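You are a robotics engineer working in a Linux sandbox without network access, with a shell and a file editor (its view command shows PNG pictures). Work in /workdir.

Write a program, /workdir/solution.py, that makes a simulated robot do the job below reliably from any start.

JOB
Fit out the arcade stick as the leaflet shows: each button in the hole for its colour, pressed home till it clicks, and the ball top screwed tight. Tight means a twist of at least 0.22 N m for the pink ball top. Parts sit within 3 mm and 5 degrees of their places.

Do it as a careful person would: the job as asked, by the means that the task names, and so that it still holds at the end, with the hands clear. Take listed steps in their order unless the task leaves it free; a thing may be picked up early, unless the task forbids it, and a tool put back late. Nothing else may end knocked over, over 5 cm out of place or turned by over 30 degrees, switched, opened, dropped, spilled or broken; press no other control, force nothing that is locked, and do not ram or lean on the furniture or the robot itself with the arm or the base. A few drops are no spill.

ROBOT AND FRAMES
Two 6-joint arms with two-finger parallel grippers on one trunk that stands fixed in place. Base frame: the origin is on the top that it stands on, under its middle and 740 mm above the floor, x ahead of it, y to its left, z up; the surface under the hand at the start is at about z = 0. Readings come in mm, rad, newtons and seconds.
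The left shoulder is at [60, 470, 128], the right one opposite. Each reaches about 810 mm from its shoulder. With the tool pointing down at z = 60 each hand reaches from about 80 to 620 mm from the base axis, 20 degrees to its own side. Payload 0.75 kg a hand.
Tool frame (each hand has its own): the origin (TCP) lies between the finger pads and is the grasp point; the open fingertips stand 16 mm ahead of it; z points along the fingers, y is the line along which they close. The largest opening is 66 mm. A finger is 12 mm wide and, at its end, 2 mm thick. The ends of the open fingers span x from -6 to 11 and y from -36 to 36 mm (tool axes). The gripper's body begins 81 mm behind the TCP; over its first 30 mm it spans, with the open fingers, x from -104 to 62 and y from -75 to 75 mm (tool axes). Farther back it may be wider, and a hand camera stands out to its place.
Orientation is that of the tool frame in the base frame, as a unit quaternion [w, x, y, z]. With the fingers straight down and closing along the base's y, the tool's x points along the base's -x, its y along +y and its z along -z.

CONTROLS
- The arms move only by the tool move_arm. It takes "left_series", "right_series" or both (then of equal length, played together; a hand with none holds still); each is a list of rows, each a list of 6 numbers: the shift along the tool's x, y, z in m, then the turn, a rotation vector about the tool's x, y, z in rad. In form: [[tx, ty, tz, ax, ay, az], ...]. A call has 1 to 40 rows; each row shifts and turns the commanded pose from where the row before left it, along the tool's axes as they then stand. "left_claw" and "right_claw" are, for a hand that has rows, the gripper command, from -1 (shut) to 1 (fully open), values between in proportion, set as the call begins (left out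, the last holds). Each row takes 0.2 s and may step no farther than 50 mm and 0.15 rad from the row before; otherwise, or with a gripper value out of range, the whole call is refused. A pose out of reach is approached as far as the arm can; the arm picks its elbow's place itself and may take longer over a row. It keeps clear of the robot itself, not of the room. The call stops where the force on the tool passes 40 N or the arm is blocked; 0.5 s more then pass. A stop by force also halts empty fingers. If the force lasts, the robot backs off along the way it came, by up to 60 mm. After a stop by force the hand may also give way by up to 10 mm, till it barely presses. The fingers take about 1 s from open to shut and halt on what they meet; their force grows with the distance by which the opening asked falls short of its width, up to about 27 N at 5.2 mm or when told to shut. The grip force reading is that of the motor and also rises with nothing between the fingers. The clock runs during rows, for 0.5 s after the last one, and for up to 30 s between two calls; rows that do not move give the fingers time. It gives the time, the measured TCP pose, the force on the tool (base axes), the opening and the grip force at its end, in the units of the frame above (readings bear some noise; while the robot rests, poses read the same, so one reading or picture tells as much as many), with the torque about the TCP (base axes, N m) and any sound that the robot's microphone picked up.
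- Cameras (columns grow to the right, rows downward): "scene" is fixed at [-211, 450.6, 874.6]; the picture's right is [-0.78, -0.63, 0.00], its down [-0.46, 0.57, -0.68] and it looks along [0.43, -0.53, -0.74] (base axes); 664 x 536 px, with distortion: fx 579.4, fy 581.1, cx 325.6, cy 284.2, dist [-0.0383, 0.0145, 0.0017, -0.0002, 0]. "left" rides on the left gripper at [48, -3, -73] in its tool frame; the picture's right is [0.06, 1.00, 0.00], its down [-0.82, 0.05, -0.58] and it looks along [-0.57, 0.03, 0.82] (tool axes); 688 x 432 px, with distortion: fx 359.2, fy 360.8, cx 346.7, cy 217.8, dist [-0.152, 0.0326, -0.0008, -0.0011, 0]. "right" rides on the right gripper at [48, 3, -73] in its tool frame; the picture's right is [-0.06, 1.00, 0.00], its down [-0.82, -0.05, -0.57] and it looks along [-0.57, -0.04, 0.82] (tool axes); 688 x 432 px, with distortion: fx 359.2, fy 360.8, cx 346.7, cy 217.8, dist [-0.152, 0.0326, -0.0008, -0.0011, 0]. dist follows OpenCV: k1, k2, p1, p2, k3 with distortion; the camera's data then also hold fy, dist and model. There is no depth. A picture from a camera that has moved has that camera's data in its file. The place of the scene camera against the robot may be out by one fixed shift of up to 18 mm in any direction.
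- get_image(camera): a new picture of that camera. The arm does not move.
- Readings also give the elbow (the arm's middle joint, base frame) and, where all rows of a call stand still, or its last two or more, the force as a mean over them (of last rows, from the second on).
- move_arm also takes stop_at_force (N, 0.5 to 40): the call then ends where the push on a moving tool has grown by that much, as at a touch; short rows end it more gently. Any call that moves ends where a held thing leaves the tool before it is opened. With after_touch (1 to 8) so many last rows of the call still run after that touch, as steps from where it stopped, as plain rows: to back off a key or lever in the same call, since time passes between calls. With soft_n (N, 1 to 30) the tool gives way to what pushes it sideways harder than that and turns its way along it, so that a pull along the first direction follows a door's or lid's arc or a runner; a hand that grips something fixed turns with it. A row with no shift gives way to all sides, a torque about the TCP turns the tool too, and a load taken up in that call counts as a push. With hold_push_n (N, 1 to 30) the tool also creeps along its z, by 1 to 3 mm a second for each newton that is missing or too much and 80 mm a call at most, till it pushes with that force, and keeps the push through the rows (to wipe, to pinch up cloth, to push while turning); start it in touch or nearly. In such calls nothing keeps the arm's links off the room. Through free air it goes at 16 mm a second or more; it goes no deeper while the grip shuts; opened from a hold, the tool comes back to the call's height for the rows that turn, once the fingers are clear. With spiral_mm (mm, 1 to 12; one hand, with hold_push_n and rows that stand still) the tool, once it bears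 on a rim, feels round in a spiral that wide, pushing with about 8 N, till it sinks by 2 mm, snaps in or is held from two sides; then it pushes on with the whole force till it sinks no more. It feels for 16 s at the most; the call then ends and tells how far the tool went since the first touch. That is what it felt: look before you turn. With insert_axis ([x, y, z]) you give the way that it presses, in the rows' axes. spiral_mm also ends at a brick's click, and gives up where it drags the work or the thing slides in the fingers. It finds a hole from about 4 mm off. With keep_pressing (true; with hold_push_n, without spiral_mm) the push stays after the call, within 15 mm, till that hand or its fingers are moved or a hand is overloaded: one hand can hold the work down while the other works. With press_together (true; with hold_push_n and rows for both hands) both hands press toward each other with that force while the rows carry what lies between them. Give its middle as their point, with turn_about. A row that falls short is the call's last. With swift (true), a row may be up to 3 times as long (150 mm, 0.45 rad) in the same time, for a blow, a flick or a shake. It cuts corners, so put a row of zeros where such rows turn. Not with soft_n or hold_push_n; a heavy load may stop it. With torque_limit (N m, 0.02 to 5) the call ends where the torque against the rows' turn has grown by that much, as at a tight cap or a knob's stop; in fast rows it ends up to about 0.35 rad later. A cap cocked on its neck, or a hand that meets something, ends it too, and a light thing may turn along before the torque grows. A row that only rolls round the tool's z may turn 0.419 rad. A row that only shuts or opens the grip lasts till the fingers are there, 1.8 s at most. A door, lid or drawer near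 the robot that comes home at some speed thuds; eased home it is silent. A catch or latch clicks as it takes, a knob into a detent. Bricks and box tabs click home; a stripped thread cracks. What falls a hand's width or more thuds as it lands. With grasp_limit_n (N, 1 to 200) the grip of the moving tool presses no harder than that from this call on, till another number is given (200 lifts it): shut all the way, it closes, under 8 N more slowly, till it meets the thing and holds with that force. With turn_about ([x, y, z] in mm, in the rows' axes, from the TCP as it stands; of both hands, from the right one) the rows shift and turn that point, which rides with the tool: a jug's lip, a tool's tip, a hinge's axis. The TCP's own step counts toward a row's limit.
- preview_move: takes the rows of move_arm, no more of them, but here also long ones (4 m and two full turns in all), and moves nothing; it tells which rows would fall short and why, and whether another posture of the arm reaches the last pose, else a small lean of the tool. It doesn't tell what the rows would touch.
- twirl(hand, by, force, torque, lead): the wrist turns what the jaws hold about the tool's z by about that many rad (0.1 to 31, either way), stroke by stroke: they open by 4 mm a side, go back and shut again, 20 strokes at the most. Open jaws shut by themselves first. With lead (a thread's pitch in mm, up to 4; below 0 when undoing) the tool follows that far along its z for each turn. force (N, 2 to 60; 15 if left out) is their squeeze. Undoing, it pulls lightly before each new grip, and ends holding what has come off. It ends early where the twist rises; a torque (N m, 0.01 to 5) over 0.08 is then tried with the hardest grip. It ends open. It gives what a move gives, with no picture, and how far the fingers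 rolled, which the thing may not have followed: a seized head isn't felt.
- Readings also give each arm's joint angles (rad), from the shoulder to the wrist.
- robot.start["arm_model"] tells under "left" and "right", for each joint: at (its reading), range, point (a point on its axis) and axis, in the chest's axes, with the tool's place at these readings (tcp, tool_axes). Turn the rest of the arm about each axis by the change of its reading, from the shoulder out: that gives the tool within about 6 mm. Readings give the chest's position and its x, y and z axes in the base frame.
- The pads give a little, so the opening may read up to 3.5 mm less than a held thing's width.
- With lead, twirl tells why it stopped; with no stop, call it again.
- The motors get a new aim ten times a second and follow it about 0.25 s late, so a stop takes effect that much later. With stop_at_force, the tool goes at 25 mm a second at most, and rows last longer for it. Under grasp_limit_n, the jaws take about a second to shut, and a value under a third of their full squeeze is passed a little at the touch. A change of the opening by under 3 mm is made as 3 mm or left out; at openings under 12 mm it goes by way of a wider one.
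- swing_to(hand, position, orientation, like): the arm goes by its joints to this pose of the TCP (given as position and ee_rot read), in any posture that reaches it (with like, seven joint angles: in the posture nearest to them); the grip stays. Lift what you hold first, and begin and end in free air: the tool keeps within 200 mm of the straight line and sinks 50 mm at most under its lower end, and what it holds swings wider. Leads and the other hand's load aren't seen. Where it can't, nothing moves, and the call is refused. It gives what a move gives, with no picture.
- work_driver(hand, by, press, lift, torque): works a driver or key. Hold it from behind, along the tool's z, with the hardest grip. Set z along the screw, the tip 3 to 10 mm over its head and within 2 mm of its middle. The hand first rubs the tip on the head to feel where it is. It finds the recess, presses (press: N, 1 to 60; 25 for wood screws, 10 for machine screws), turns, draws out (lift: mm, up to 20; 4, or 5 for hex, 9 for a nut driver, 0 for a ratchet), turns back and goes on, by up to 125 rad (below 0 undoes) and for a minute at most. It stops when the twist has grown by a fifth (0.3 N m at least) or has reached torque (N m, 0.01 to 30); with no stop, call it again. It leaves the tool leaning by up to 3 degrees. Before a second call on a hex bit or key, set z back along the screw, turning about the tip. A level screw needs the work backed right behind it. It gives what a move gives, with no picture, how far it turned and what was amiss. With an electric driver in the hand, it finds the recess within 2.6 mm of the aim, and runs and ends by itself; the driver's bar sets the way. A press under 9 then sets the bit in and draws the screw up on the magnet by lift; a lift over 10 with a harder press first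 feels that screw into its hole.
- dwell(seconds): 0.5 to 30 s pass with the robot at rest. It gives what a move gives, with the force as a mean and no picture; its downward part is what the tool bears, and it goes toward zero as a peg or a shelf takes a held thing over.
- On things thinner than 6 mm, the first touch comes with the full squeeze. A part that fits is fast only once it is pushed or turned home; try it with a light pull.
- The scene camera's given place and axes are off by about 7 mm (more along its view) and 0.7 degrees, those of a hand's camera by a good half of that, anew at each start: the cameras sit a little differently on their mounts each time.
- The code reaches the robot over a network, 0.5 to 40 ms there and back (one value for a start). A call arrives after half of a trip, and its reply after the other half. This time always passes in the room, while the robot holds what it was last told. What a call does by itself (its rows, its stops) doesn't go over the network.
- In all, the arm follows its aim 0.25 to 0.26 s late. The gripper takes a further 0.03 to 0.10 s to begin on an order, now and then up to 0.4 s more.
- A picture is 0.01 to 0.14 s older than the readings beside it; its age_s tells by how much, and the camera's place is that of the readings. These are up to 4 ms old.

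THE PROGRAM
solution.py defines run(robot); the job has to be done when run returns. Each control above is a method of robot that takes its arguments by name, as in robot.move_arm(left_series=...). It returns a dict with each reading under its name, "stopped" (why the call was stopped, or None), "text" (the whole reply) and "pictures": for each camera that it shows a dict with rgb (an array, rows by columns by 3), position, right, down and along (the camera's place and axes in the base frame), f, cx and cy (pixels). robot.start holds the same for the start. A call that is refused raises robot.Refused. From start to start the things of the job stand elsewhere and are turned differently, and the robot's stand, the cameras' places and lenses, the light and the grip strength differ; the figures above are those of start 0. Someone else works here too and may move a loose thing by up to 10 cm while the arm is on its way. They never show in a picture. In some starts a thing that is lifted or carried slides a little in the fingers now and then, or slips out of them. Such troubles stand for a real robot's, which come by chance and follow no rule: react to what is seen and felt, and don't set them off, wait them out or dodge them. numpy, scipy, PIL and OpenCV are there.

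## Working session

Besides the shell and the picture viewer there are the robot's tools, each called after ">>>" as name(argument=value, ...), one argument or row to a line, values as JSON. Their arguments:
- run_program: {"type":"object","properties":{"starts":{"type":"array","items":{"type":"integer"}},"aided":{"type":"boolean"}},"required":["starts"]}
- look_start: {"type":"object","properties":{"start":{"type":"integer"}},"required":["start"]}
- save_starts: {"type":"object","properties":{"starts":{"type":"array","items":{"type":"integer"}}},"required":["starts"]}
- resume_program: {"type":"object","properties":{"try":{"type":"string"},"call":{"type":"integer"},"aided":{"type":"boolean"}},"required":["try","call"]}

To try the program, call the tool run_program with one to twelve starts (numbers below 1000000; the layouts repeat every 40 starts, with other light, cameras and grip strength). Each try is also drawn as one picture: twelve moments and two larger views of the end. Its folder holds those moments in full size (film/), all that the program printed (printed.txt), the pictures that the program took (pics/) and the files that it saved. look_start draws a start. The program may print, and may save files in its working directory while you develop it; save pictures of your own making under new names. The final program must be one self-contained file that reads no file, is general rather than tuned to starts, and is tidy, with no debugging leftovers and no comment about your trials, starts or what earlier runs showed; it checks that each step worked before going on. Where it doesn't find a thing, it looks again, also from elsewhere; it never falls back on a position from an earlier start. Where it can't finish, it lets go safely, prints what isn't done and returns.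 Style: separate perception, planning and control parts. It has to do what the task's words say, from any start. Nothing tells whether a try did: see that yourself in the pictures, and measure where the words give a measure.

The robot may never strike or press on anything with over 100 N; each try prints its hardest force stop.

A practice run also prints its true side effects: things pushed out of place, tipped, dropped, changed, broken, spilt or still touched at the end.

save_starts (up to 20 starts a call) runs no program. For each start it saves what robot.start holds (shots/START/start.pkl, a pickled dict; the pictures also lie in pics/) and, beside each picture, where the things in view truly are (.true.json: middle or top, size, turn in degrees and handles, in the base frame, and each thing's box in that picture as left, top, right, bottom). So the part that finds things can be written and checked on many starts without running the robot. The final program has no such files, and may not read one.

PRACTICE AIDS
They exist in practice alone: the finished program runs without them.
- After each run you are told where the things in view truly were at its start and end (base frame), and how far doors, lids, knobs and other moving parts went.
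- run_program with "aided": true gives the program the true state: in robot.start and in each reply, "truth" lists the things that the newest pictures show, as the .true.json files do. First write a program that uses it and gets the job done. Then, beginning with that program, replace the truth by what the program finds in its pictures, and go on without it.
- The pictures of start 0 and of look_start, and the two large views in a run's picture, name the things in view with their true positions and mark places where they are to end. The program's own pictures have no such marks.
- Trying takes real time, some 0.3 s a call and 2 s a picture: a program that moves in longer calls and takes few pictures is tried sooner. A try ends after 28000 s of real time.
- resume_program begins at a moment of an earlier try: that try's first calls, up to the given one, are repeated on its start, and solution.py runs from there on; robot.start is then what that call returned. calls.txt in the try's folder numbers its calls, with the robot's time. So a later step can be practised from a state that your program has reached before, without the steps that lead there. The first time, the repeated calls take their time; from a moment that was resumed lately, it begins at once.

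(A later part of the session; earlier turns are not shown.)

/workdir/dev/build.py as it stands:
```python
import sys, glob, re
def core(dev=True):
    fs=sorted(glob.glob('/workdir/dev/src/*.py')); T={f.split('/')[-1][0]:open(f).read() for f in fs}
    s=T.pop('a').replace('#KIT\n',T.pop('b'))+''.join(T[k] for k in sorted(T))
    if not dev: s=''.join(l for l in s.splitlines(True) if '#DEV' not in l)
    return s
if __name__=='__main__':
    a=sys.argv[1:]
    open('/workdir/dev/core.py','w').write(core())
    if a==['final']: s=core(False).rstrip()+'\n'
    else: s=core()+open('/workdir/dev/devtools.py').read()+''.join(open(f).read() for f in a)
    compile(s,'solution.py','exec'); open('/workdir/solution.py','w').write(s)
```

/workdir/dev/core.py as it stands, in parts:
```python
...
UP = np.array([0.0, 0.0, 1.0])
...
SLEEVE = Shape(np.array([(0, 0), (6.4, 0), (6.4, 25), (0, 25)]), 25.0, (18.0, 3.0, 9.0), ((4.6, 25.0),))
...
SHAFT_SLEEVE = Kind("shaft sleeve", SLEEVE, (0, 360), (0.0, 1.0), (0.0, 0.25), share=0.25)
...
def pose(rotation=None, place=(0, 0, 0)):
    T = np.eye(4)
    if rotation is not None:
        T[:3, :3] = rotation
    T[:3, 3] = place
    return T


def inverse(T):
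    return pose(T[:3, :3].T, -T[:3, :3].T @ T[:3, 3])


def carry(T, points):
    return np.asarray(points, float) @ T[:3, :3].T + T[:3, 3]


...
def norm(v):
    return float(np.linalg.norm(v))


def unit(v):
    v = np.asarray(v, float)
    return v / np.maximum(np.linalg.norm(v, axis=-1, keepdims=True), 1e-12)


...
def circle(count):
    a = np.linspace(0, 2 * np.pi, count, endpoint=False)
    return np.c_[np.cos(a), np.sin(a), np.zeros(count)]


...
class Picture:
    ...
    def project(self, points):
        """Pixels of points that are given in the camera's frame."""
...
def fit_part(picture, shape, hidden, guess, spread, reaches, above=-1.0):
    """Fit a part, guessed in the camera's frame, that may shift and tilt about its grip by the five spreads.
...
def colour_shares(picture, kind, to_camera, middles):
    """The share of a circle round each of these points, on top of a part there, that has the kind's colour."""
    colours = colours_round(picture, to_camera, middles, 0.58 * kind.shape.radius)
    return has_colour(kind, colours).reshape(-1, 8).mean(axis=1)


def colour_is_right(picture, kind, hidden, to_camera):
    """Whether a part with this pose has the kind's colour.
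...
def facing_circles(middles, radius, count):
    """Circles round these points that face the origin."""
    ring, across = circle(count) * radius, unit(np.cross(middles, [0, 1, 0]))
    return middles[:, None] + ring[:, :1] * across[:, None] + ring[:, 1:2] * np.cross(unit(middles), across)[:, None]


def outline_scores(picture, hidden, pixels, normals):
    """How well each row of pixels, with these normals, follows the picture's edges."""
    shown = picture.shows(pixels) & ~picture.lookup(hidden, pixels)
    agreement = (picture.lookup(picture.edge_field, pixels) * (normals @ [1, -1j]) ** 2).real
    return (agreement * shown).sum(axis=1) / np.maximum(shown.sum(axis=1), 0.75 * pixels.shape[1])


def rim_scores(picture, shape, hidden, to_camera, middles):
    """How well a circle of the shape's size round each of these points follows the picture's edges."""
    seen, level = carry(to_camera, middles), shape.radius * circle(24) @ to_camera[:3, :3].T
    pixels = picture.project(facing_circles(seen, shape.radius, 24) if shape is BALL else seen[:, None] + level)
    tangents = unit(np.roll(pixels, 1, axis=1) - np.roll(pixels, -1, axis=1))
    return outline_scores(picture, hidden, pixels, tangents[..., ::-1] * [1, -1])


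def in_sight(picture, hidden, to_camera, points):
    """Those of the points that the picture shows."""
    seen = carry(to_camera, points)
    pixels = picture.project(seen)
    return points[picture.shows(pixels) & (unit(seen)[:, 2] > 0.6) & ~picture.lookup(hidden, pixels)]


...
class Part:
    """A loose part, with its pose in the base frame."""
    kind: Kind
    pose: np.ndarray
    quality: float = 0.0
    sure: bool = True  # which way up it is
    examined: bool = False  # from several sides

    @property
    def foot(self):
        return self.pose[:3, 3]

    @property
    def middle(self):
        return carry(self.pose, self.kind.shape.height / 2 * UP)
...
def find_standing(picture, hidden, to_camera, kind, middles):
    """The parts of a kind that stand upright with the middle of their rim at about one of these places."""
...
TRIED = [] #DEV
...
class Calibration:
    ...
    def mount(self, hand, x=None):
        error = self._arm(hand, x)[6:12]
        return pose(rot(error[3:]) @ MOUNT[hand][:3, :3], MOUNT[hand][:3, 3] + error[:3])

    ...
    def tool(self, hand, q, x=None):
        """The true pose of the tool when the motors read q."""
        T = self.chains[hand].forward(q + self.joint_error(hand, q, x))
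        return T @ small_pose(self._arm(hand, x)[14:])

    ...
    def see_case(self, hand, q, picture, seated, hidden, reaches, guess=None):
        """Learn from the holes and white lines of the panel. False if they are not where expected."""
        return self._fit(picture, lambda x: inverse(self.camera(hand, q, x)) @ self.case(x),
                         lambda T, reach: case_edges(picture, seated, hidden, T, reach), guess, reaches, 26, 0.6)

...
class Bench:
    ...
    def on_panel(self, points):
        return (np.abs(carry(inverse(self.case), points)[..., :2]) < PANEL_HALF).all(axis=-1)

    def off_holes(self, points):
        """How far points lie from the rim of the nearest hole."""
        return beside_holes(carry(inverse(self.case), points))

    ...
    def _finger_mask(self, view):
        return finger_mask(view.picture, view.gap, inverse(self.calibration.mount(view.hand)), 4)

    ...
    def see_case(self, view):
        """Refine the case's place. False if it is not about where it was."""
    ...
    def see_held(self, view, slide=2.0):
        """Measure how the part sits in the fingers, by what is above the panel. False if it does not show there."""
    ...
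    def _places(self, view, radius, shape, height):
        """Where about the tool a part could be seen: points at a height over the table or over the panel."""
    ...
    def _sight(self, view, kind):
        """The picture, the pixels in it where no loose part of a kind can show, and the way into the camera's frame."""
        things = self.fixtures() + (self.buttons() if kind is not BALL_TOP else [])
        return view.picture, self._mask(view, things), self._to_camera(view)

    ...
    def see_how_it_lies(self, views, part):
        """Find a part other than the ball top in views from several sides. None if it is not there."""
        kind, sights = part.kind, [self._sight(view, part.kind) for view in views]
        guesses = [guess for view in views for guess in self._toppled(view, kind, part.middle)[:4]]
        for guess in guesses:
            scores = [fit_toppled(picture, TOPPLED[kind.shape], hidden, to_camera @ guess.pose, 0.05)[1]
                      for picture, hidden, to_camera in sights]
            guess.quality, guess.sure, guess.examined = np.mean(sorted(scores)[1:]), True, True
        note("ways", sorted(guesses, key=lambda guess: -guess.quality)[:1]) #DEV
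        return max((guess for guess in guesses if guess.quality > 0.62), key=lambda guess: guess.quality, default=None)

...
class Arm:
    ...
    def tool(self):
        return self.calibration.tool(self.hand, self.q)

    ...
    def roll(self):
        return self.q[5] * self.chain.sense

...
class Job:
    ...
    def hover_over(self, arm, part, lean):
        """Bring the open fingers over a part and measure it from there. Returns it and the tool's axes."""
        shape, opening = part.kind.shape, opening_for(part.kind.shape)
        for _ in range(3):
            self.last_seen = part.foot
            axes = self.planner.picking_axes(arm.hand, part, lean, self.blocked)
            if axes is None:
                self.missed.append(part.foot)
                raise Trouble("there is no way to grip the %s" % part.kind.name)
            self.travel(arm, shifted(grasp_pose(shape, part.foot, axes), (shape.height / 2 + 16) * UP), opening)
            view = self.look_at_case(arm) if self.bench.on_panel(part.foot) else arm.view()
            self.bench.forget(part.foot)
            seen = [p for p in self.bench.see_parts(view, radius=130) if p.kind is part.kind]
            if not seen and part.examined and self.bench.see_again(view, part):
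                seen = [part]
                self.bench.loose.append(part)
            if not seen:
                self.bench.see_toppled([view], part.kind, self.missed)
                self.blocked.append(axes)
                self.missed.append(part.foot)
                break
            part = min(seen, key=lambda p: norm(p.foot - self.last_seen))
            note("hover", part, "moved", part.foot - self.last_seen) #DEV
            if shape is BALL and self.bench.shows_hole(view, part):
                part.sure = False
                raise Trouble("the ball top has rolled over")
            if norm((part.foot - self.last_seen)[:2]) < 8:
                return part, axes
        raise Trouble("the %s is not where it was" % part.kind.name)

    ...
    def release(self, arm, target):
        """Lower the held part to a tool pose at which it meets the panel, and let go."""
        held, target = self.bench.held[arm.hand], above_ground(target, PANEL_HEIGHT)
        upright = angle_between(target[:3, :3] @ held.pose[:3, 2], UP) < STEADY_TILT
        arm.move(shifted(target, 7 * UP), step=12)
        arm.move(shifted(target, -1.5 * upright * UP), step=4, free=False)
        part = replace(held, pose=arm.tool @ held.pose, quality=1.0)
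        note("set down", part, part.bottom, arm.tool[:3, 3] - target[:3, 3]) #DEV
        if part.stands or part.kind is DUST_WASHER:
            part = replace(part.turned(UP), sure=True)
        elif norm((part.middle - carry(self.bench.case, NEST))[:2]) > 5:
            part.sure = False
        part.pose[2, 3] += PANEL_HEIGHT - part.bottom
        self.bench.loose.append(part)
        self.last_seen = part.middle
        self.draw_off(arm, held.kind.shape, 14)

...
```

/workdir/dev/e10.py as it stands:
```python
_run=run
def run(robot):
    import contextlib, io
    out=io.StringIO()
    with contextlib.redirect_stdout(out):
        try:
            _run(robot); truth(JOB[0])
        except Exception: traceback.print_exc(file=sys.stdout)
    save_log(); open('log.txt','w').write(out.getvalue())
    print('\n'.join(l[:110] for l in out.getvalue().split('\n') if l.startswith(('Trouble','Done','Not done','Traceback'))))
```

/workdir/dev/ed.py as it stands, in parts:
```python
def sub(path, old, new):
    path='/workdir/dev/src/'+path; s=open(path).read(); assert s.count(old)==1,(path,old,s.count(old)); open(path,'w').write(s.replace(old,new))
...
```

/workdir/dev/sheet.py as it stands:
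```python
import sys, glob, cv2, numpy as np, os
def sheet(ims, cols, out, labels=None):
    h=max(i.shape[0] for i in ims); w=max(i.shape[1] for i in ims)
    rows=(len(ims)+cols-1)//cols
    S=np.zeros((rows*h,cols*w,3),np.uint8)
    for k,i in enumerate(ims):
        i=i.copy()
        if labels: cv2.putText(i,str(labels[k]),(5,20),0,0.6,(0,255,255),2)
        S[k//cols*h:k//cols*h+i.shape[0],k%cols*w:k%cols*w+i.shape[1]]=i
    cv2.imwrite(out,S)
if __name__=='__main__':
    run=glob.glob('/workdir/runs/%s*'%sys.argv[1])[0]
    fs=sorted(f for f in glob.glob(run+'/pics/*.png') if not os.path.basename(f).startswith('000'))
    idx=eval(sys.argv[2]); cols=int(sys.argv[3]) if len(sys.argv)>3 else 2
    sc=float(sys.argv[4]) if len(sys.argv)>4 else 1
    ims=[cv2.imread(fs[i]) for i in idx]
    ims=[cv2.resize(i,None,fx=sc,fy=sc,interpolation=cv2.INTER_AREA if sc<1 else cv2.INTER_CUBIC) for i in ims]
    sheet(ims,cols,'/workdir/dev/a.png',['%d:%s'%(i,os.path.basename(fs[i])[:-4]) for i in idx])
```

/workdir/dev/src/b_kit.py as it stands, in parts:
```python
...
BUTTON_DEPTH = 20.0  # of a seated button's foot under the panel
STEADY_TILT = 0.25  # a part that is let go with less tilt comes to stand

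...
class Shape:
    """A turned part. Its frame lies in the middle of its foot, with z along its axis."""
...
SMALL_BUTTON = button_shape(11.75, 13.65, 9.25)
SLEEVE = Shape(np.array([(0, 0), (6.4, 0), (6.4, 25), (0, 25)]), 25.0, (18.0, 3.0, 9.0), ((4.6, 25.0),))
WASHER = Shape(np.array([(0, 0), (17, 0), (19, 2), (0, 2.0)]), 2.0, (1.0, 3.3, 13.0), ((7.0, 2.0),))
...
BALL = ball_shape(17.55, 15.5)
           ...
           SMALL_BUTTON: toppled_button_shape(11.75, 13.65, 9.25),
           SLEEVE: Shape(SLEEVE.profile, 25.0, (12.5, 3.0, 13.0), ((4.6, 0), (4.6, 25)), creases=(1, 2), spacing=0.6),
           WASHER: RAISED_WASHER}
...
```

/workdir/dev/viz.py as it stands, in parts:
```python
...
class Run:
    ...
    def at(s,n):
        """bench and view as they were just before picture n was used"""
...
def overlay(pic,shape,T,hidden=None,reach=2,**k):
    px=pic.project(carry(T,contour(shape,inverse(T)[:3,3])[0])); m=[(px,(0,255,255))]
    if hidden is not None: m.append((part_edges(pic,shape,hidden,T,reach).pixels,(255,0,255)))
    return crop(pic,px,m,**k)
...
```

```bash
cd /workdir && cat dev/viz.py dev/t3.py dev/t4.py dev/ed.py; grep -n "sleeve" runs/045_start225/log.txt | cut -c1-220 | tail -60
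```

```text
import sys,pickle,glob; sys.path.insert(0,'/workdir/dev')
from core import *
from sheet import sheet
np.set_printoptions(precision=2,suppress=True,linewidth=190)
K={k.name:k for k in KINDS}
class Run:
    def __init__(s,run):
        s.dir=glob.glob('/workdir/runs/%s*'%run)[0]; s.L=pickle.load(open(s.dir+'/log.pkl','rb')); s.calls=s.L['calls']; s.tints={}
        s.chains={h:Chain(s.L['model'][h],np.array([0,0,128.])) for h in HANDS}; s.views={v['call']:v for v in s.L['views']}
        files=[f for f in sorted(glob.glob(s.dir+'/pics/*.png'),key=lambda f:int(f.split('/')[-1].split('_')[0])) if '/000_' not in f]
        shots=[n for n,c in enumerate(s.calls,1) if c[0]=='get_image']; s.file=dict(zip(shots[::-1],files[::-1]))
    def rgb(s,n): return cv2.imread(s.file[n])[...,::-1].copy()
    def at(s,n):
        """bench and view as they were just before picture n was used"""
        v=s.views[n]; b=Bench(s.chains); b.calibration.x=v['x'].copy(); b.calibration.covariance=v['P'].copy()
        b.seated={k:K[m] for k,m in v['seated'].items()}; b.stack=[K[m] for m in v['stack']]; b.loose=[Part(K[m],T.copy()) for m,T in v['loose']]
        if v['held']: b.held[v['hand']]=Part(K[v['held'][0]],v['held'][1].copy())
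        data=dict(f=v['f'][0],fy=v['f'][1],cx=v['c'][0],cy=v['c'][1],dist=v['dist'],right=[1,0,0],down=[0,1,0],along=[0,0,1],position=[0,0,0])
        if 'tint' not in v:
            if v['hand'] not in s.tints: s.tints[v['hand']]=finger_tint(Picture(dict(data,rgb=cv2.imread('/workdir/shots/%s/pics/000_%s.png'%(s.dir.split('start')[1],v['hand']))[...,::-1].copy())),66,inverse(b.calibration.mount(v['hand'])))
            v['tint']=s.tints[v['hand']]
        pic=Picture(dict(data,rgb=s.rgb(n)),v['tint'])
        return b,View(v['hand'],v['q'],v['gap'],pic)
    def show(s,ns,cols=3,crop=(0,688,0,432,0.7)):
        sheet([cv2.resize(s.rgb(n)[crop[2]:crop[3],crop[0]:crop[1],::-1],None,fx=crop[4],fy=crop[4],interpolation=cv2.INTER_CUBIC if crop[4]>=1 else cv2.INTER_AREA) for n in ns],cols,'/workdir/dev/a.png',[str(n) for n in ns])
def crop(pic,px,marks,size=480,gamma=1.0,pad=12):
    c=(px.max(0)+px.min(0))/2; half=(px.max(0)-px.min(0)).max()/2+pad; s=size/2/half
    M=np.array([[s,0,size/2-s*c[0]],[0,s,size/2-s*c[1]]]); im=cv2.warpAffine(pic.rgb[...,::-1].copy(),M,(size,size),flags=cv2.INTER_CUBIC)
    im=(255*(im/255.)**gamma).astype(np.uint8)
    for pts,col in marks:
        for q in pts: cv2.circle(im,tuple(((M[:,:2]@q+M[:,2])*16).round().astype(int).tolist()),22,col,-1,cv2.LINE_AA,4)
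    return im
def overlay(pic,shape,T,hidden=None,reach=2,**k):
    px=pic.project(carry(T,contour(shape,inverse(T)[:3,3])[0])); m=[(px,(0,255,255))]
    if hidden is not None: m.append((part_edges(pic,shape,hidden,T,reach).pixels,(255,0,255)))
    return crop(pic,px,m,**k)
if __name__=='__main__':
    a=sys.argv; Run(a[1]).show(list(eval(a[2])),int(a[3]) if len(a)>3 else 3,*([eval(a[4])] if len(a)>4 else []))
from viz import *
ims=[];labels=[]
for run,ns in (('044_start207',[282,284]),('044_start215',[322,324]),('044_start210',[329,334,336,338])):
    R=Run(run)
    for n in ns:
        b,v=R.at(n); b.see_held(v,0.7); h=b.held[v.hand]; T=inverse(b.calibration.mount(v.hand))@h.pose
        ims.append(overlay(v.picture,WASHER,T,b._finger_mask(v),size=400)); labels.append('%d %s %.2f'%(n,np.degrees(h.pose[:2,2]).round(),h.quality))
sheet(ims,4,'/workdir/dev/a.png',labels)
from viz import *
from multiprocessing import Pool
def one(d):
    R=Run(d.split('/')[-1]); out={}
    ns=[n for n,v in R.views.items() if v['held'] and v['held'][0]=='dust washer']
    for g in (1.0,0.3,0.15):
        WASHER.grey_edges=g; rows=[]; prev=None; last=None
        for n in ns:
            b,v=R.at(n); h=b.held[v.hand]
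            fresh=last is None or abs(v.gap-last[1])>0.5 or n-last[0]>8
            if not fresh: h.pose=prev.copy()
            before=h.pose.copy(); b.see_held(v,2.0 if fresh else 0.7); prev=h.pose.copy(); last=(n,v.gap)
            z=carry(b.calibration.tool(v.hand,v.q),h.foot)[2]-79
            if not fresh: rows.append((z,np.degrees(angle_between(before[:3,2],h.pose[:3,2])),norm(before[:3,3]-h.foot),h.quality))
        out[g]=rows
    # loose and fitted washers
    q={}
    for g in (1.0,0.3,0.15):
        WASHER.grey_edges=g; q[g]=[]
        for n,vv in R.views.items():
            if vv['held']: continue
            w=[T for m,T in vv['loose'] if m=='dust washer']
            b,v=R.at(n) if (w and (n<25 or n>ns[0]-8)) or (vv['stack'][-1:]==['dust washer'] and n<ns[-1]+6) else (None,None)
            if b is None: continue
            if w:
                if norm((b.calibration.tool(v.hand,v.q)[:3,3]-w[0][:3,3])[:2])>200: continue
                rims=b._places(v,260 if n<25 else 130,WASHER,2.0); f=find_standing(*b._sight(v,DUST_WASHER),DUST_WASHER,rims)
                q[g].append((0,max([p.quality for p in f],default=0)))
            else:
                b.see_case(v); b.see_fitted(v,DUST_WASHER,SHAFT); q[g].append((1,float(b.last.split()[1])))
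    return out,q
if __name__=='__main__':
    ds=sorted(sum([glob.glob('/workdir/runs/%s_*'%k) for k in ('040','041','043','044')],[]))
    res=Pool(8).map(one,ds)
    for g in (1.0,0.3,0.15):
        a=np.array(sum([r[0][g] for r in res],[])); up=a[a[:,0]>0.8]; dn=a[a[:,0]<=0.8]
        print(g,'above',len(up),'tilt change pct',np.percentile(up[:,1],[50,90,97,100]),'shift',np.percentile(up[:,2],[50,90,100]),'q',np.percentile(up[:,3],[0,10,50]),'| sunk',np.percentile(dn[:,1],[50,75,90]),np.percentile(dn[:,3],[0,10,50]))
        q=np.array(sum([r[1][g] for r in res],[]))
        for k in (0,1): x=q[q[:,0]==k,1]; print('   ',['loose','fitted'][k],len(x),'zero',(x==0).sum(),np.percentile(x[x>0],[0,10,50]))
def sub(path, old, new):
    path='/workdir/dev/src/'+path; s=open(path).read(); assert s.count(old)==1,(path,old,s.count(old)); open(path,'w').write(s.replace(old,new))
def between(path, a, b, new):
    path='/workdir/dev/src/'+path; s=open(path).read(); assert s.count(a)==1,(a,s.count(a)); i=s.index(a); j=s.index(b,i) if b else len(s); open(path,'w').write(s[:i]+new+s[j:])
B,C,D,E_,F,G,H,I='b_kit.py c_vision.py d_parts.py e_case.py f_bench.py g_plan.py h_arm.py i_job.py'.split()
9:[18 44s] survey left [330.  352.5 210. ] [dust washer [329.4 231.6  18.1] q1.00, ball top [315.9 305.6   6. ] q1.00, shaft sleeve [343.4 154.6   1.9] q0.91]
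165:[292 532s] ROUTE shaft sleeve None left 0.0 [341.33  -0.13  54.  ]
166:[295 542s] hover shaft sleeve [341.6 160.7   6.1] q1.00 moved [-5.24  5.5   2.2 ]
170:[301 554s] set down shaft sleeve [341.8  -0.3  53.7] q1.00 53.66151887340298 [ 0.02  0.28 -0.33]
171:[303 556s] ROUTE shaft sleeve None right 0.0 None
173:Trouble: the shaft sleeve is not where it was
196:[353 671s] toppled? [shaft sleeve [ 167.  -483.6  -15.5] q0.66 FALLEN? 5 axis [-0.09 -0.01  1.  ]]
197:[359 717s] ways [shaft sleeve [ 169.3 -463.6   -3.6] q0.51 FALLEN 88 axis [ 0.02 -1.    0.03]]
199:Trouble: the shaft sleeve is not where it was
222:[407 838s] toppled? [shaft sleeve [174.7   4.7  73.1] q0.73 FALLEN? 93 axis [-0.99 -0.1  -0.07]]
223:[413 885s] ways [shaft sleeve [152.6  -0.9  57. ] q0.74 FALLEN 89 axis [1.   0.09 0.01]]
224:[413 885s] examined shaft sleeve [152.6  -0.9  57. ] q0.74 FALLEN 89 axis [1.   0.09 0.01]
225:Trouble: the shaft sleeve is not where it was
226:[423 927s] ways [shaft sleeve [152.4  -2.8  54.8] q0.73 FALLEN 90 axis [ 1.    0.08 -0.01]]
227:[423 927s] examined shaft sleeve [152.4  -2.8  54.8] q0.73 FALLEN 90 axis [ 1.    0.08 -0.01]
228:[427 955s] over fallen shaft sleeve [160.3  -1.7  57.4] q0.57 FALLEN 91 axis [ 1.    0.07 -0.03] moved [7.82 1.05 2.31] tool z [-0.64 -0.03 -0.77] q [ 1.07  0.71  1.1   0.59  1.66 -2.  ] [ 0.68  0.19 -0.78]
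231:Trouble: the fingers missed the shaft sleeve
254:[479 1065s] toppled? [shaft sleeve [150.2   1.1  71.7] q0.71 FALLEN? 83 axis [0.99 0.12 0.11]]
255:[485 1112s] ways [shaft sleeve [152.2  -1.5  57.8] q0.73 FALLEN 89 axis [1.   0.1  0.02]]
256:[485 1112s] examined shaft sleeve [152.2  -1.5  57.8] q0.73 FALLEN 89 axis [1.   0.1  0.02]
257:[489 1140s] over fallen shaft sleeve [159.2  -1.4  57.3] q0.57 FALLEN 87 axis [1.   0.06 0.04] moved [ 6.94 -0.3  -0.24] tool z [-0.64 -0.03 -0.77] q [ 1.07  0.7   1.12  0.59  1.65 -2.01] [ 1.19  0.83 -1.7 ]
260:Trouble: the fingers missed the shaft sleeve
283:[541 1248s] toppled? [shaft sleeve [ 440.2 -154.8    4.7] q0.65 FALLEN? 49 axis [-0.7  -0.3   0.65]]
286:Trouble: the shaft sleeve is not where it was
309:[595 1399s] toppled? [shaft sleeve [229.6 353.4   6. ] q0.67 FALLEN? 119 axis [ 0.87  0.02 -0.49]]
312:Trouble: the shaft sleeve is not where it was
335:[649 1548s] toppled? [shaft sleeve [150.5   1.4  73.7] q0.77 FALLEN? 86 axis [0.99 0.1  0.06]]
336:[655 1596s] ways [shaft sleeve [152.1  -2.6  56.5] q0.74 FALLEN 90 axis [ 1.    0.08 -0.01]]
337:[655 1596s] examined shaft sleeve [152.1  -2.6  56.5] q0.74 FALLEN 90 axis [ 1.    0.08 -0.01]
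338:[659 1633s] over fallen shaft sleeve [159.2  -1.6  57.4] q0.56 FALLEN 90 axis [ 1.    0.07 -0.  ] moved [7.11 0.84 1.01] tool z [-0.64 -0.03 -0.77] q [ 1.07  0.7   1.12  0.59  1.65 -2.01] [ 2.3   0.83 -1.42]
341:Trouble: the fingers missed the shaft sleeve
364:[711 1753s] toppled? [shaft sleeve [175.1   4.2  75. ] q0.77 FALLEN? 93 axis [-0.99 -0.1  -0.06]]
365:[717 1800s] ways [shaft sleeve [152.2  -2.7  56.4] q0.73 FALLEN 89 axis [1.   0.09 0.01]]
366:[717 1800s] examined shaft sleeve [152.2  -2.7  56.4] q0.73 FALLEN 89 axis [1.   0.09 0.01]
367:[721 1840s] over fallen shaft sleeve [158.1  -1.9  56.9] q0.57 FALLEN 87 axis [1.   0.07 0.04] moved [5.96 0.5  0.8 ] tool z [-0.64 -0.03 -0.77] q [ 1.07  0.7   1.11  0.59  1.65 -2.01] [ 2.47  0.31 -1.03]
370:Trouble: the fingers missed the shaft sleeve
393:[773 1962s] toppled? [shaft sleeve [150.3   1.2  72.7] q0.73 FALLEN? 86 axis [0.99 0.1  0.06]]
394:[779 2010s] ways [shaft sleeve [152.7  -3.4  55.7] q0.73 FALLEN 87 axis [0.99 0.11 0.04]]
395:[779 2010s] examined shaft sleeve [152.7  -3.4  55.7] q0.73 FALLEN 87 axis [0.99 0.11 0.04]
396:[783 2043s] over fallen shaft sleeve [159.1  -1.6  57.1] q0.58 FALLEN 87 axis [1.   0.06 0.05] moved [6.48 1.18 1.51] tool z [-0.64 -0.03 -0.77] q [ 1.07  0.7   1.12  0.59  1.64 -2.01] [ 2.57  2.46 -1.92]
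399:Trouble: the fingers missed the shaft sleeve
422:[835 2158s] toppled? [shaft sleeve [370.   -3.7  64.9] q0.71 FALLEN? 100 axis [-0.97  0.13 -0.19]]
423:[841 2203s] ways [shaft sleeve [368.6  11.4  57.1] q0.61 FALLEN 74 axis [-0.94 -0.22  0.27]]
425:Trouble: the shaft sleeve is not where it was
448:[889 2318s] toppled? [shaft sleeve [150.4   1.5  73.9] q0.72 FALLEN? 85 axis [0.99 0.11 0.09]]
449:[895 2366s] ways [shaft sleeve [152.5  -2.8  55.8] q0.73 FALLEN 86 axis [0.99 0.12 0.05]]
450:[895 2366s] examined shaft sleeve [152.5  -2.8  55.8] q0.73 FALLEN 86 axis [0.99 0.12 0.05]
451:[899 2395s] over fallen shaft sleeve [161.3  -1.6  57.9] q0.58 FALLEN 86 axis [1.   0.07 0.06] moved [8.86 0.6  2.2 ] tool z [-0.64 -0.03 -0.77] q [ 1.07  0.71  1.11  0.59  1.66 -2.01] [ 2.5   1.47 -1.51]
454:Trouble: the fingers missed the shaft sleeve
455:Not done, as the fingers missed the shaft sleeve: shaft sleeve, dust washer, ball top.
```

```bash
cd /workdir/dev && cat > t5.py <<'EOF'
from viz import *
import core
ims=[];labels=[]
for run,ns,foot in (('045_start225',[306,308,311],[341.8,-0.3,54]),('045_start226',[294],[333,-7,54])):
    R=Run(run)
    for n in ns:
        b,v=R.at(n); b.see_case(v); 
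        p=[x for x in b.loose if x.kind is SHAFT_SLEEVE]; print(run,n,p, carry(inverse(b.case),foot))
        core.TRIED.clear()
        pic,hid,tc=b._sight(v,SHAFT_SLEEVE)
        rims=b._places(v,130,SLEEVE,25); rims=rims[b.off_holes(rims)>0]
        near=rims[np.linalg.norm((rims-foot)[:,:2],axis=1)<8]
        near=in_sight(pic,hid,tc,near)
        if len(near):
            print(' shares',colour_shares(pic,SHAFT_SLEEVE,tc,near).max(),' scores',rim_scores(pic,SLEEVE,hid,tc,near).max())
        f=find_standing(pic,hid,tc,SHAFT_SLEEVE,rims); print(' ',f); 
        for t in core.TRIED: print('   ',t)
        T,q=fit_part(pic,SLEEVE,hid,tc@pose(None,foot),(3,3,1.5,.01,.01),(4,3,2,2)); print('  direct',(inverse(tc)@T)[:3,3],q,colour_is_right(pic,SHAFT_SLEEVE,hid,T))
        ims.append(overlay(pic,SLEEVE,T,hid,size=400,gamma=0.6)); labels.append('%d %.2f'%(n,q))
sheet(ims,4,'/workdir/dev/a.png',labels)
EOF
python3 t5.py
```

```text
045_start225 306 [shaft sleeve [341.8  -0.3  54. ] q0.00] [-60.15 -75.36   0.  ]
 shares 1.0  scores 0.3422041570877215
  []
  direct [340.94  -0.27  53.12] 0.9230769230769231 True
045_start225 308 [] [-60.63 -75.6    0.  ]
 shares 0.75  scores 0.01728311340488257
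  []
    ('shaft sleeve', array([390.43,   8.3 ,  53.61]), np.float64(0.4285347191147797), 0.6153846153846154, False)
    ('shaft sleeve', array([331.72,  -8.04,  54.2 ]), np.float64(0.3753877762112621), 0.5066666666666667, True)
  direct [340.94  -0.2   53.71] 0.7777777777777778 True
045_start225 311 [] [-60.22 -75.41   0.  ]
 shares 0.75  scores 0.07263452546380059
  []
  direct [341.58  -0.93  53.4 ] 0.7948717948717948 True
045_start226 294 [shaft sleeve [332.8  -6.8  54. ] q0.00] [-50.16 -75.32   0.  ]
 shares 1.0  scores 0.4611636425563
  []
    ('shaft sleeve', array([331.11,  -6.54,  56.52]), np.float64(0.4611636425563), 0.36538461538461536, True)
  direct [331.87  -7.14  54.35] 0.8846153846153846 True/workdir/dev/viz.py:29: RuntimeWarning: invalid value encountered in power
  im=(255*(im/255.)**gamma).astype(np.uint8)
/workdir/dev/viz.py:29: RuntimeWarning: invalid value encountered in cast
  im=(255*(im/255.)**gamma).astype(np.uint8)
```

View /workdir/dev/a.png

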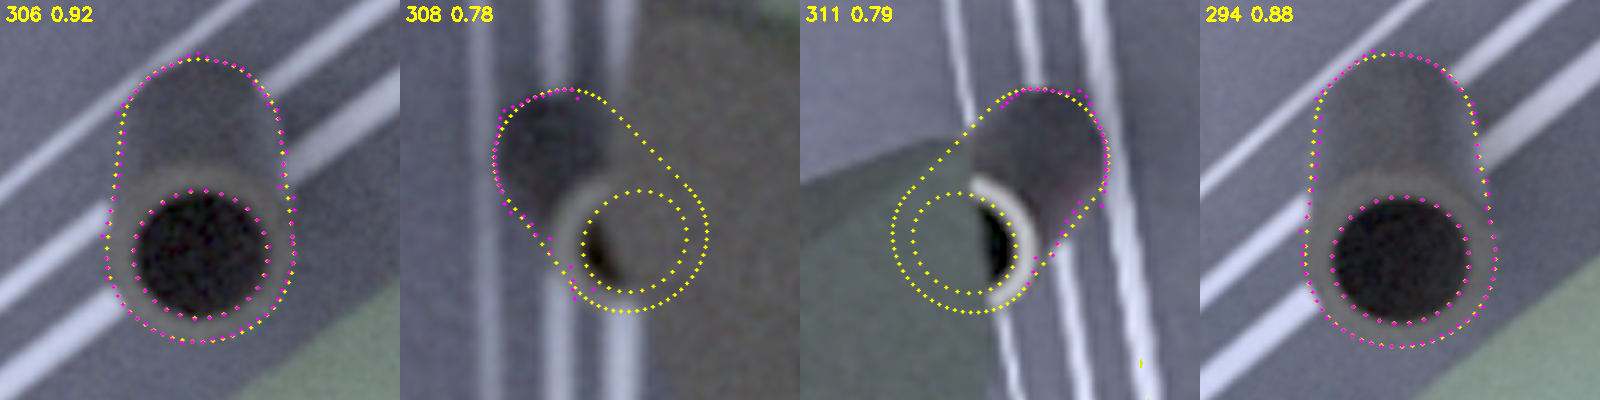

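```bash
cd /workdir/dev && nproc && ls ../runs | sed 's/_start.*//' | uniq -c | tail -12 | tr '\n' ' ' && cat > t6.py <<'EOF'
from viz import *
import core, warnings; warnings.simplefilter('ignore')
from multiprocessing import Pool
def scorer(mode):
    def one_r(picture, radius, hidden, to_camera, middles):
        seen, level = carry(to_camera, middles), radius * circle(24) @ to_camera[:3, :3].T
        pixels = picture.project(seen[:, None] + level)
        tangents = unit(np.roll(pixels, 1, axis=1) - np.roll(pixels, -1, axis=1))
        return outline_scores(picture, hidden, pixels, tangents[..., ::-1] * [1, -1])
    def f(picture, shape, hidden, to_camera, middles):
        a=one_r(picture,6.4,hidden,to_camera,middles); b=one_r(picture,4.6,hidden,to_camera,middles)
        return {'rim':a,'bore':b,'max':np.maximum(a,b),'mean':(a+b)/2}[mode]
    return f
MODES=('rim','bore','max','mean')
def one(d):
    R=Run(d.split('/')[-1]); out=[]
    ns=sorted(R.views)
    txt=open(d+'/log.txt').read() if glob.glob(d+'/log.txt') else open(d+'/printed.txt').read()
    # reference: the pose at which it was next gripped
    picks=[]; 
    for a,c in zip(ns,ns[1:]):
        if R.views[c]['held'] and R.views[c]['held'][0]=='shaft sleeve' and not R.views[a]['held']: picks.append(a)
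    for a in picks:
        b,v=R.at(a)
        ref=[p for p in b.loose if p.kind is SHAFT_SLEEVE]
        if len(ref)!=1 or ref[0].tilt>0.2: continue
        foot=ref[0].foot; onp=bool(b.on_panel(foot))
        views=[a]+([n for n in ns[:12] if not R.views[n]['held'] and n>10] if not onp and a==picks[0] else [])
        for n in views:
            b,v=R.at(n)
            if n==a and onp: b.see_case(v)
            pic,hid,tc=b._sight(v,SHAFT_SLEEVE)
            rims=b._places(v,130 if n==a else 260,SLEEVE,25); rims=rims[b.off_holes(rims)>0]
            vis=len(in_sight(pic,hid,tc,np.array([foot+25*UP,foot])))==2 and norm((b.calibration.tool(v.hand,v.q)[:3,3]-foot)[:2])<250
            row=[]
            for m in MODES:
                core.rim_scores=scorer(m)
                f=find_standing(pic,hid,tc,SHAFT_SLEEVE,rims)
                row.append((max([p.quality for p in f if norm((p.foot-foot)[:2])<15],default=0),sum(norm((p.foot-foot)[:2])>=15 for p in f)))
            out.append((d.split('/')[-1],n,('panel' if onp else 'hover') if n==a else 'survey',vis,row))
    return out
if __name__=='__main__':
    ds=sorted(sum([glob.glob('/workdir/runs/%s_*'%k) for k in ('039','040','041','043','044','045')],[]))
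    res=sum(Pool(8).map(one,ds),[])
    for what in ('panel','hover','survey'):
        rows=[r for r in res if r[2]==what]
        for i,m in enumerate(MODES):
            q=np.array([r[4][i][0] for r in rows if r[3]]); print(what,m,len(q),'missed',(q==0).sum(),'q',np.percentile(q[q>0],[0,10,50]),'false',sum(r[4][i][1] for r in rows))
    for r in res:
        if any(x[1] for x in r[4]): print(r[:4],[x[1] for x in r[4]])
EOF
time python3 t6.py | tail -40
```

```text
2
      3 034       4 035       3 036       4 037       4 038       6 039      12 040      12 041      12 042       6 043      12 044      12 045 panel rim 14 missed 0 q [0.87 0.88 0.9 ] false 0
panel bore 14 missed 0 q [0.87 0.88 0.9 ] false 0
panel max 14 missed 0 q [0.87 0.88 0.9 ] false 0
panel mean 14 missed 0 q [0.87 0.88 0.9 ] false 0
hover rim 50 missed 0 q [0.89 1.   1.  ] false 0
hover bore 50 missed 0 q [0.89 1.   1.  ] false 0
hover max 50 missed 0 q [0.89 1.   1.  ] false 0
hover mean 50 missed 0 q [0.89 1.   1.  ] false 0
survey rim 79 missed 1 q [0.75 0.84 0.98] false 3
survey bore 79 missed 1 q [0.75 0.84 0.98] false 4
survey max 79 missed 1 q [0.75 0.84 0.98] false 3
survey mean 79 missed 1 q [0.75 0.84 0.98] false 5
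('039_start10', 14, 'survey', True) [1, 1, 1, 1]
('043_start187', 12, 'survey', False) [1, 1, 1, 1]
('044_start208', 12, 'survey', False) [0, 1, 0, 1]
('045_start224', 22, 'survey', True) [0, 0, 0, 1]
('045_start227', 12, 'survey', False) [1, 1, 1, 1]
real	4m55.677s
user	9m13.534s
sys	0m18.930s
```

```bash
cd /workdir/dev && python3 - <<'EOF'
from ed import *
sub(D,'''    """How well a circle of the shape's size round each of these points follows the picture's edges."""
    seen, level = carry(to_camera, middles), shape.radius * circle(24) @ to_camera[:3, :3].T
    pixels = picture.project(facing_circles(seen, shape.radius, 24) if shape is BALL else seen[:, None] + level)
    tangents = unit(np.roll(pixels, 1, axis=1) - np.roll(pixels, -1, axis=1))
    return outline_scores(picture, hidden, pixels, tangents[..., ::-1] * [1, -1])
''','''    """How well the shape's rim, or the sleeve's bore, round each of these points follows the picture's edges."""
    seen, level, scores = carry(to_camera, middles), circle(24) @ to_camera[:3, :3].T, []
    for radius in (shape.radius, SLEEVE_BORE) if shape is SLEEVE else (shape.radius,):
        pixels = picture.project(facing_circles(seen, radius, 24) if shape is BALL else seen[:, None] + radius * level)
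        tangents = unit(np.roll(pixels, 1, axis=1) - np.roll(pixels, -1, axis=1))
        scores.append(outline_scores(picture, hidden, pixels, tangents[..., ::-1] * [1, -1]))
    return np.max(scores, axis=0)
''')
sub(B,'''STEADY_TILT =''','''SLEEVE_BORE = 4.6  # its radius
STEADY_TILT =''')
sub(B,'((4.6, 25.0),))','((SLEEVE_BORE, 25.0),))')
sub(B,'''SLEEVE: Shape(SLEEVE.profile, 25.0, (12.5, 3.0, 13.0), ((4.6, 0), (4.6, 25)), creases=(1, 2), spacing=0.6),''','''SLEEVE: Shape(SLEEVE.profile, 25.0, (12.5, 3.0, 13.0), ((SLEEVE_BORE, 0), (SLEEVE_BORE, 25)),
                         creases=(1, 2), spacing=0.6),''')
sub(D,'examined: bool = False  # from several sides','trusted: bool = False  # it was seen there from several sides, or the robot has put it there')
sub(F,'guess.sure, guess.examined','guess.sure, guess.trusted')
sub(I,'part.examined and','part.trusted and')
sub(I,'pose=arm.tool @ held.pose, quality=1.0)','pose=arm.tool @ held.pose, quality=1.0, trusted=True)')
EOF
cd /workdir && python3 dev/build.py dev/e10.py && cd dev && python3 t5.py 2>/dev/null | grep -A2 shares | head -20; grep -n "" ../runs/045_start222/log.txt | sed -n '/ROUTE green button 5/,+40p' | cut -c1-200 | head -60
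```

```text
 shares 1.0  scores 0.8965757939931178
  [shaft sleeve [340.9  -0.3  53.1] q0.92]
    ('shaft sleeve', array([340.93,  -0.28,  53.14]), np.float64(0.8965757939931178), 0.9230769230769231, True)
--
 shares 0.75  scores 0.01728311340488257
  []
    ('shaft sleeve', array([331.72,  -8.04,  54.2 ]), np.float64(0.5684850488966169), 0.5066666666666667, True)
--
 shares 0.75  scores 0.0942746120318845
  []
    ('shaft sleeve', array([332.07,   7.6 ,  53.99]), np.float64(0.761308510673251), 0.375, True)
--
 shares 1.0  scores 0.9192370879726063
  [shaft sleeve [331.9  -7.1  54.4] q0.88]
    ('shaft sleeve', array([331.86,  -7.14,  54.36]), np.float64(0.9192370879726063), 0.8846153846153846, True)
71:[132 250s] ROUTE green button 5 right 0.0 None
72:[134 256s] hover green button [ 374.5 -354.5    2.8] q0.88 moved [ 0.79 -5.92  0.29]
73:[135 259s] down [-0.59  1.31 -0.77]
74:[136 261s] again [ 0.55  0.1  -0.73]
75:[137 262s] gripped 32.0
76:[139 267s] carried in hand [ 2.5  -0.27 29.83] [0.01 0.56] q 0.88 gap 32.0
77:[143 273s] line up [0.05 1.71 0.77] tilt 2.4 in hand [ 3.98  0.09 28.66] [-2.25 -0.28] q 0.92 (140, 144)
78:[145 276s] line up [0.04 1.68 1.04] tilt 2.0 in hand [ 5.32  0.56 27.22] [-4.08 -1.28] q 0.79 (141, 144)
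79:[147 278s] line up [0.02 1.79 1.36] tilt 1.7 in hand [ 6.5   0.68 25.86] [-5.61 -1.5 ] q 0.78 (143, 145)
80:[148 280s]   missed by [ 0.2  -1.21  0.76]
81:[150 282s] line up [ 0.2   1.54 -0.68] tilt 3.2 in hand [ 7.71  1.47 26.83] [-8.71 -2.79] q 0.80 (136, 142)
82:[152 285s] line up [ 0.21  1.77 -0.11] tilt 1.7 in hand [ 8.7   1.35 25.75] [-10.1   -2.37] q 0.81 (146, 149)
83:[154 287s] line up [0.55 2.31 0.41] tilt 4.6 in hand [11.09  2.13 25.18] [-14.24  -3.43] q 0.70 (145, 149)
84:Trouble: the green button does not line up
85:[156 292s] to lay down [ 2.44 -0.21 29.95] [ 0.    0.01 -1.  ] q 0.92 tool z [ 0.1   0.14 -0.98] q [ 1.    0.08  1.81 -0.05  1.06  0.03] (215, 218)
86:[158 296s] set down green button [ 279.8 -134.8   56.1] q1.00 53.6228553514084 [ 0.25  1.2  -0.32]
87:[160 299s] ROUTE green button 5 right 0.0 None
88:[162 304s] hover green button [ 299.7 -278.5    3.1] q0.85 moved [-1.21 -0.73  1.3 ]
89:[163 307s] down [-0.65 -0.47 -0.12]
90:[164 308s] gripped 31.8
91:[166 313s] carried in hand [ 4.28 -0.05 30.39] [-0.21 -0.02] q 0.89 gap 31.8
92:[169 319s]   missed by [-0.39  1.    0.18]
93:[171 321s] line up [0.05 1.8  1.9 ] tilt 3.2 in hand [ 6.2   0.39 28.98] [-3.34 -0.99] q 0.82 (142, 147)
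94:[173 323s] line up [ 0.07  1.28 -0.46] tilt 0.2 in hand [ 6.19  0.29 28.71] [-3.14 -0.77] q 0.86 (144, 147)
95:[175 326s] line up [0.1  1.4  0.27] tilt 1.2 in hand [ 6.94  0.4  28.04] [-4.3  -0.98] q 0.87 (140, 146)
96:[177 328s] line up [0.07 1.43 0.41] tilt 2.1 in hand [ 8.08  0.76 26.93] [-6.01 -1.74] q 0.78 (142, 146)
97:[179 331s] line up [ 0.13  1.54 -0.48] tilt 3.7 in hand [ 9.8   0.77 27.25] [-9.7  -1.55] q 0.74 (149, 152)
98:[181 334s] line up [ 0.28  1.21 -2.63] tilt 5.0 in hand [11.28  1.86 29.68] [-14.21  -3.46] q 0.73 (148, 153)
99:Trouble: the green button does not line up
100:[183 339s] to lay down [ 7.74  0.79 27.58] [-0.1  -0.03 -0.99] q 0.77 tool z [ 0.09  0.15 -0.98] q [ 1.07  0.47  1.23 -0.05  1.27  0.03] (74, 74)
101:[185 343s] set down green button [316.  -19.3  57.6] q1.00 56.28694043220376 [1.32 2.42 2.51]
102:[187 346s] ROUTE green button 5 right 0.0 None
103:[189 349s] hover green button [ 279.6 -135.7   53.7] q0.84 moved [ 1.27  1.23 -0.32]
104:[190 352s] down [-0.39 -0.63 -0.35]
105:[191 353s] gripped 32.0
106:[193 357s] carried in hand [ 3.49 -0.13 30.91] [-0.01  0.21] q 0.88 gap 32.0
107:[197 363s] line up [ 0.1  -0.19 -0.16] tilt 0.2 in hand [ 3.49 -0.06 30.89] [0.03 0.07] q 0.87 (142, 145)
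108:[199 367s] sunk [-0.41  0.14 -6.79] tilt 0.3 in hand [ 3.54 -0.18 30.89] [-0.07  0.37] q 0.85 (134, 138) [-1.3 -1.5  1.4]
109:[203 371s] fitted green button q 0.86 colour 1.00 (array([-0.25, -0.07,  1.14]), np.float64(0.0))
110:[205 374s] over button [-0.43  0.34  5.13]
111:[206 376s]    << heard: snap
```

```bash
cd /workdir/dev && cat > t7.py <<'EOF'
from viz import *
import warnings; warnings.simplefilter('ignore')
ims=[];labels=[]
R=Run('045_start222')
for n in (139,143,145,147,150,154,171,197):
    b,v=R.at(n); b.see_held(v,0.7); h=b.held[v.hand]; T=inverse(b.calibration.mount(v.hand))@h.pose
    ims.append(overlay(v.picture,h.kind.shape,T,b._finger_mask(v),size=400,pad=20)); labels.append('%d %s %.2f'%(n,np.degrees(h.pose[:2,2]).round(),h.quality))
sheet(ims,4,'/workdir/dev/a.png',labels)
EOF
python3 t7.py
```

```text
(no output)
```

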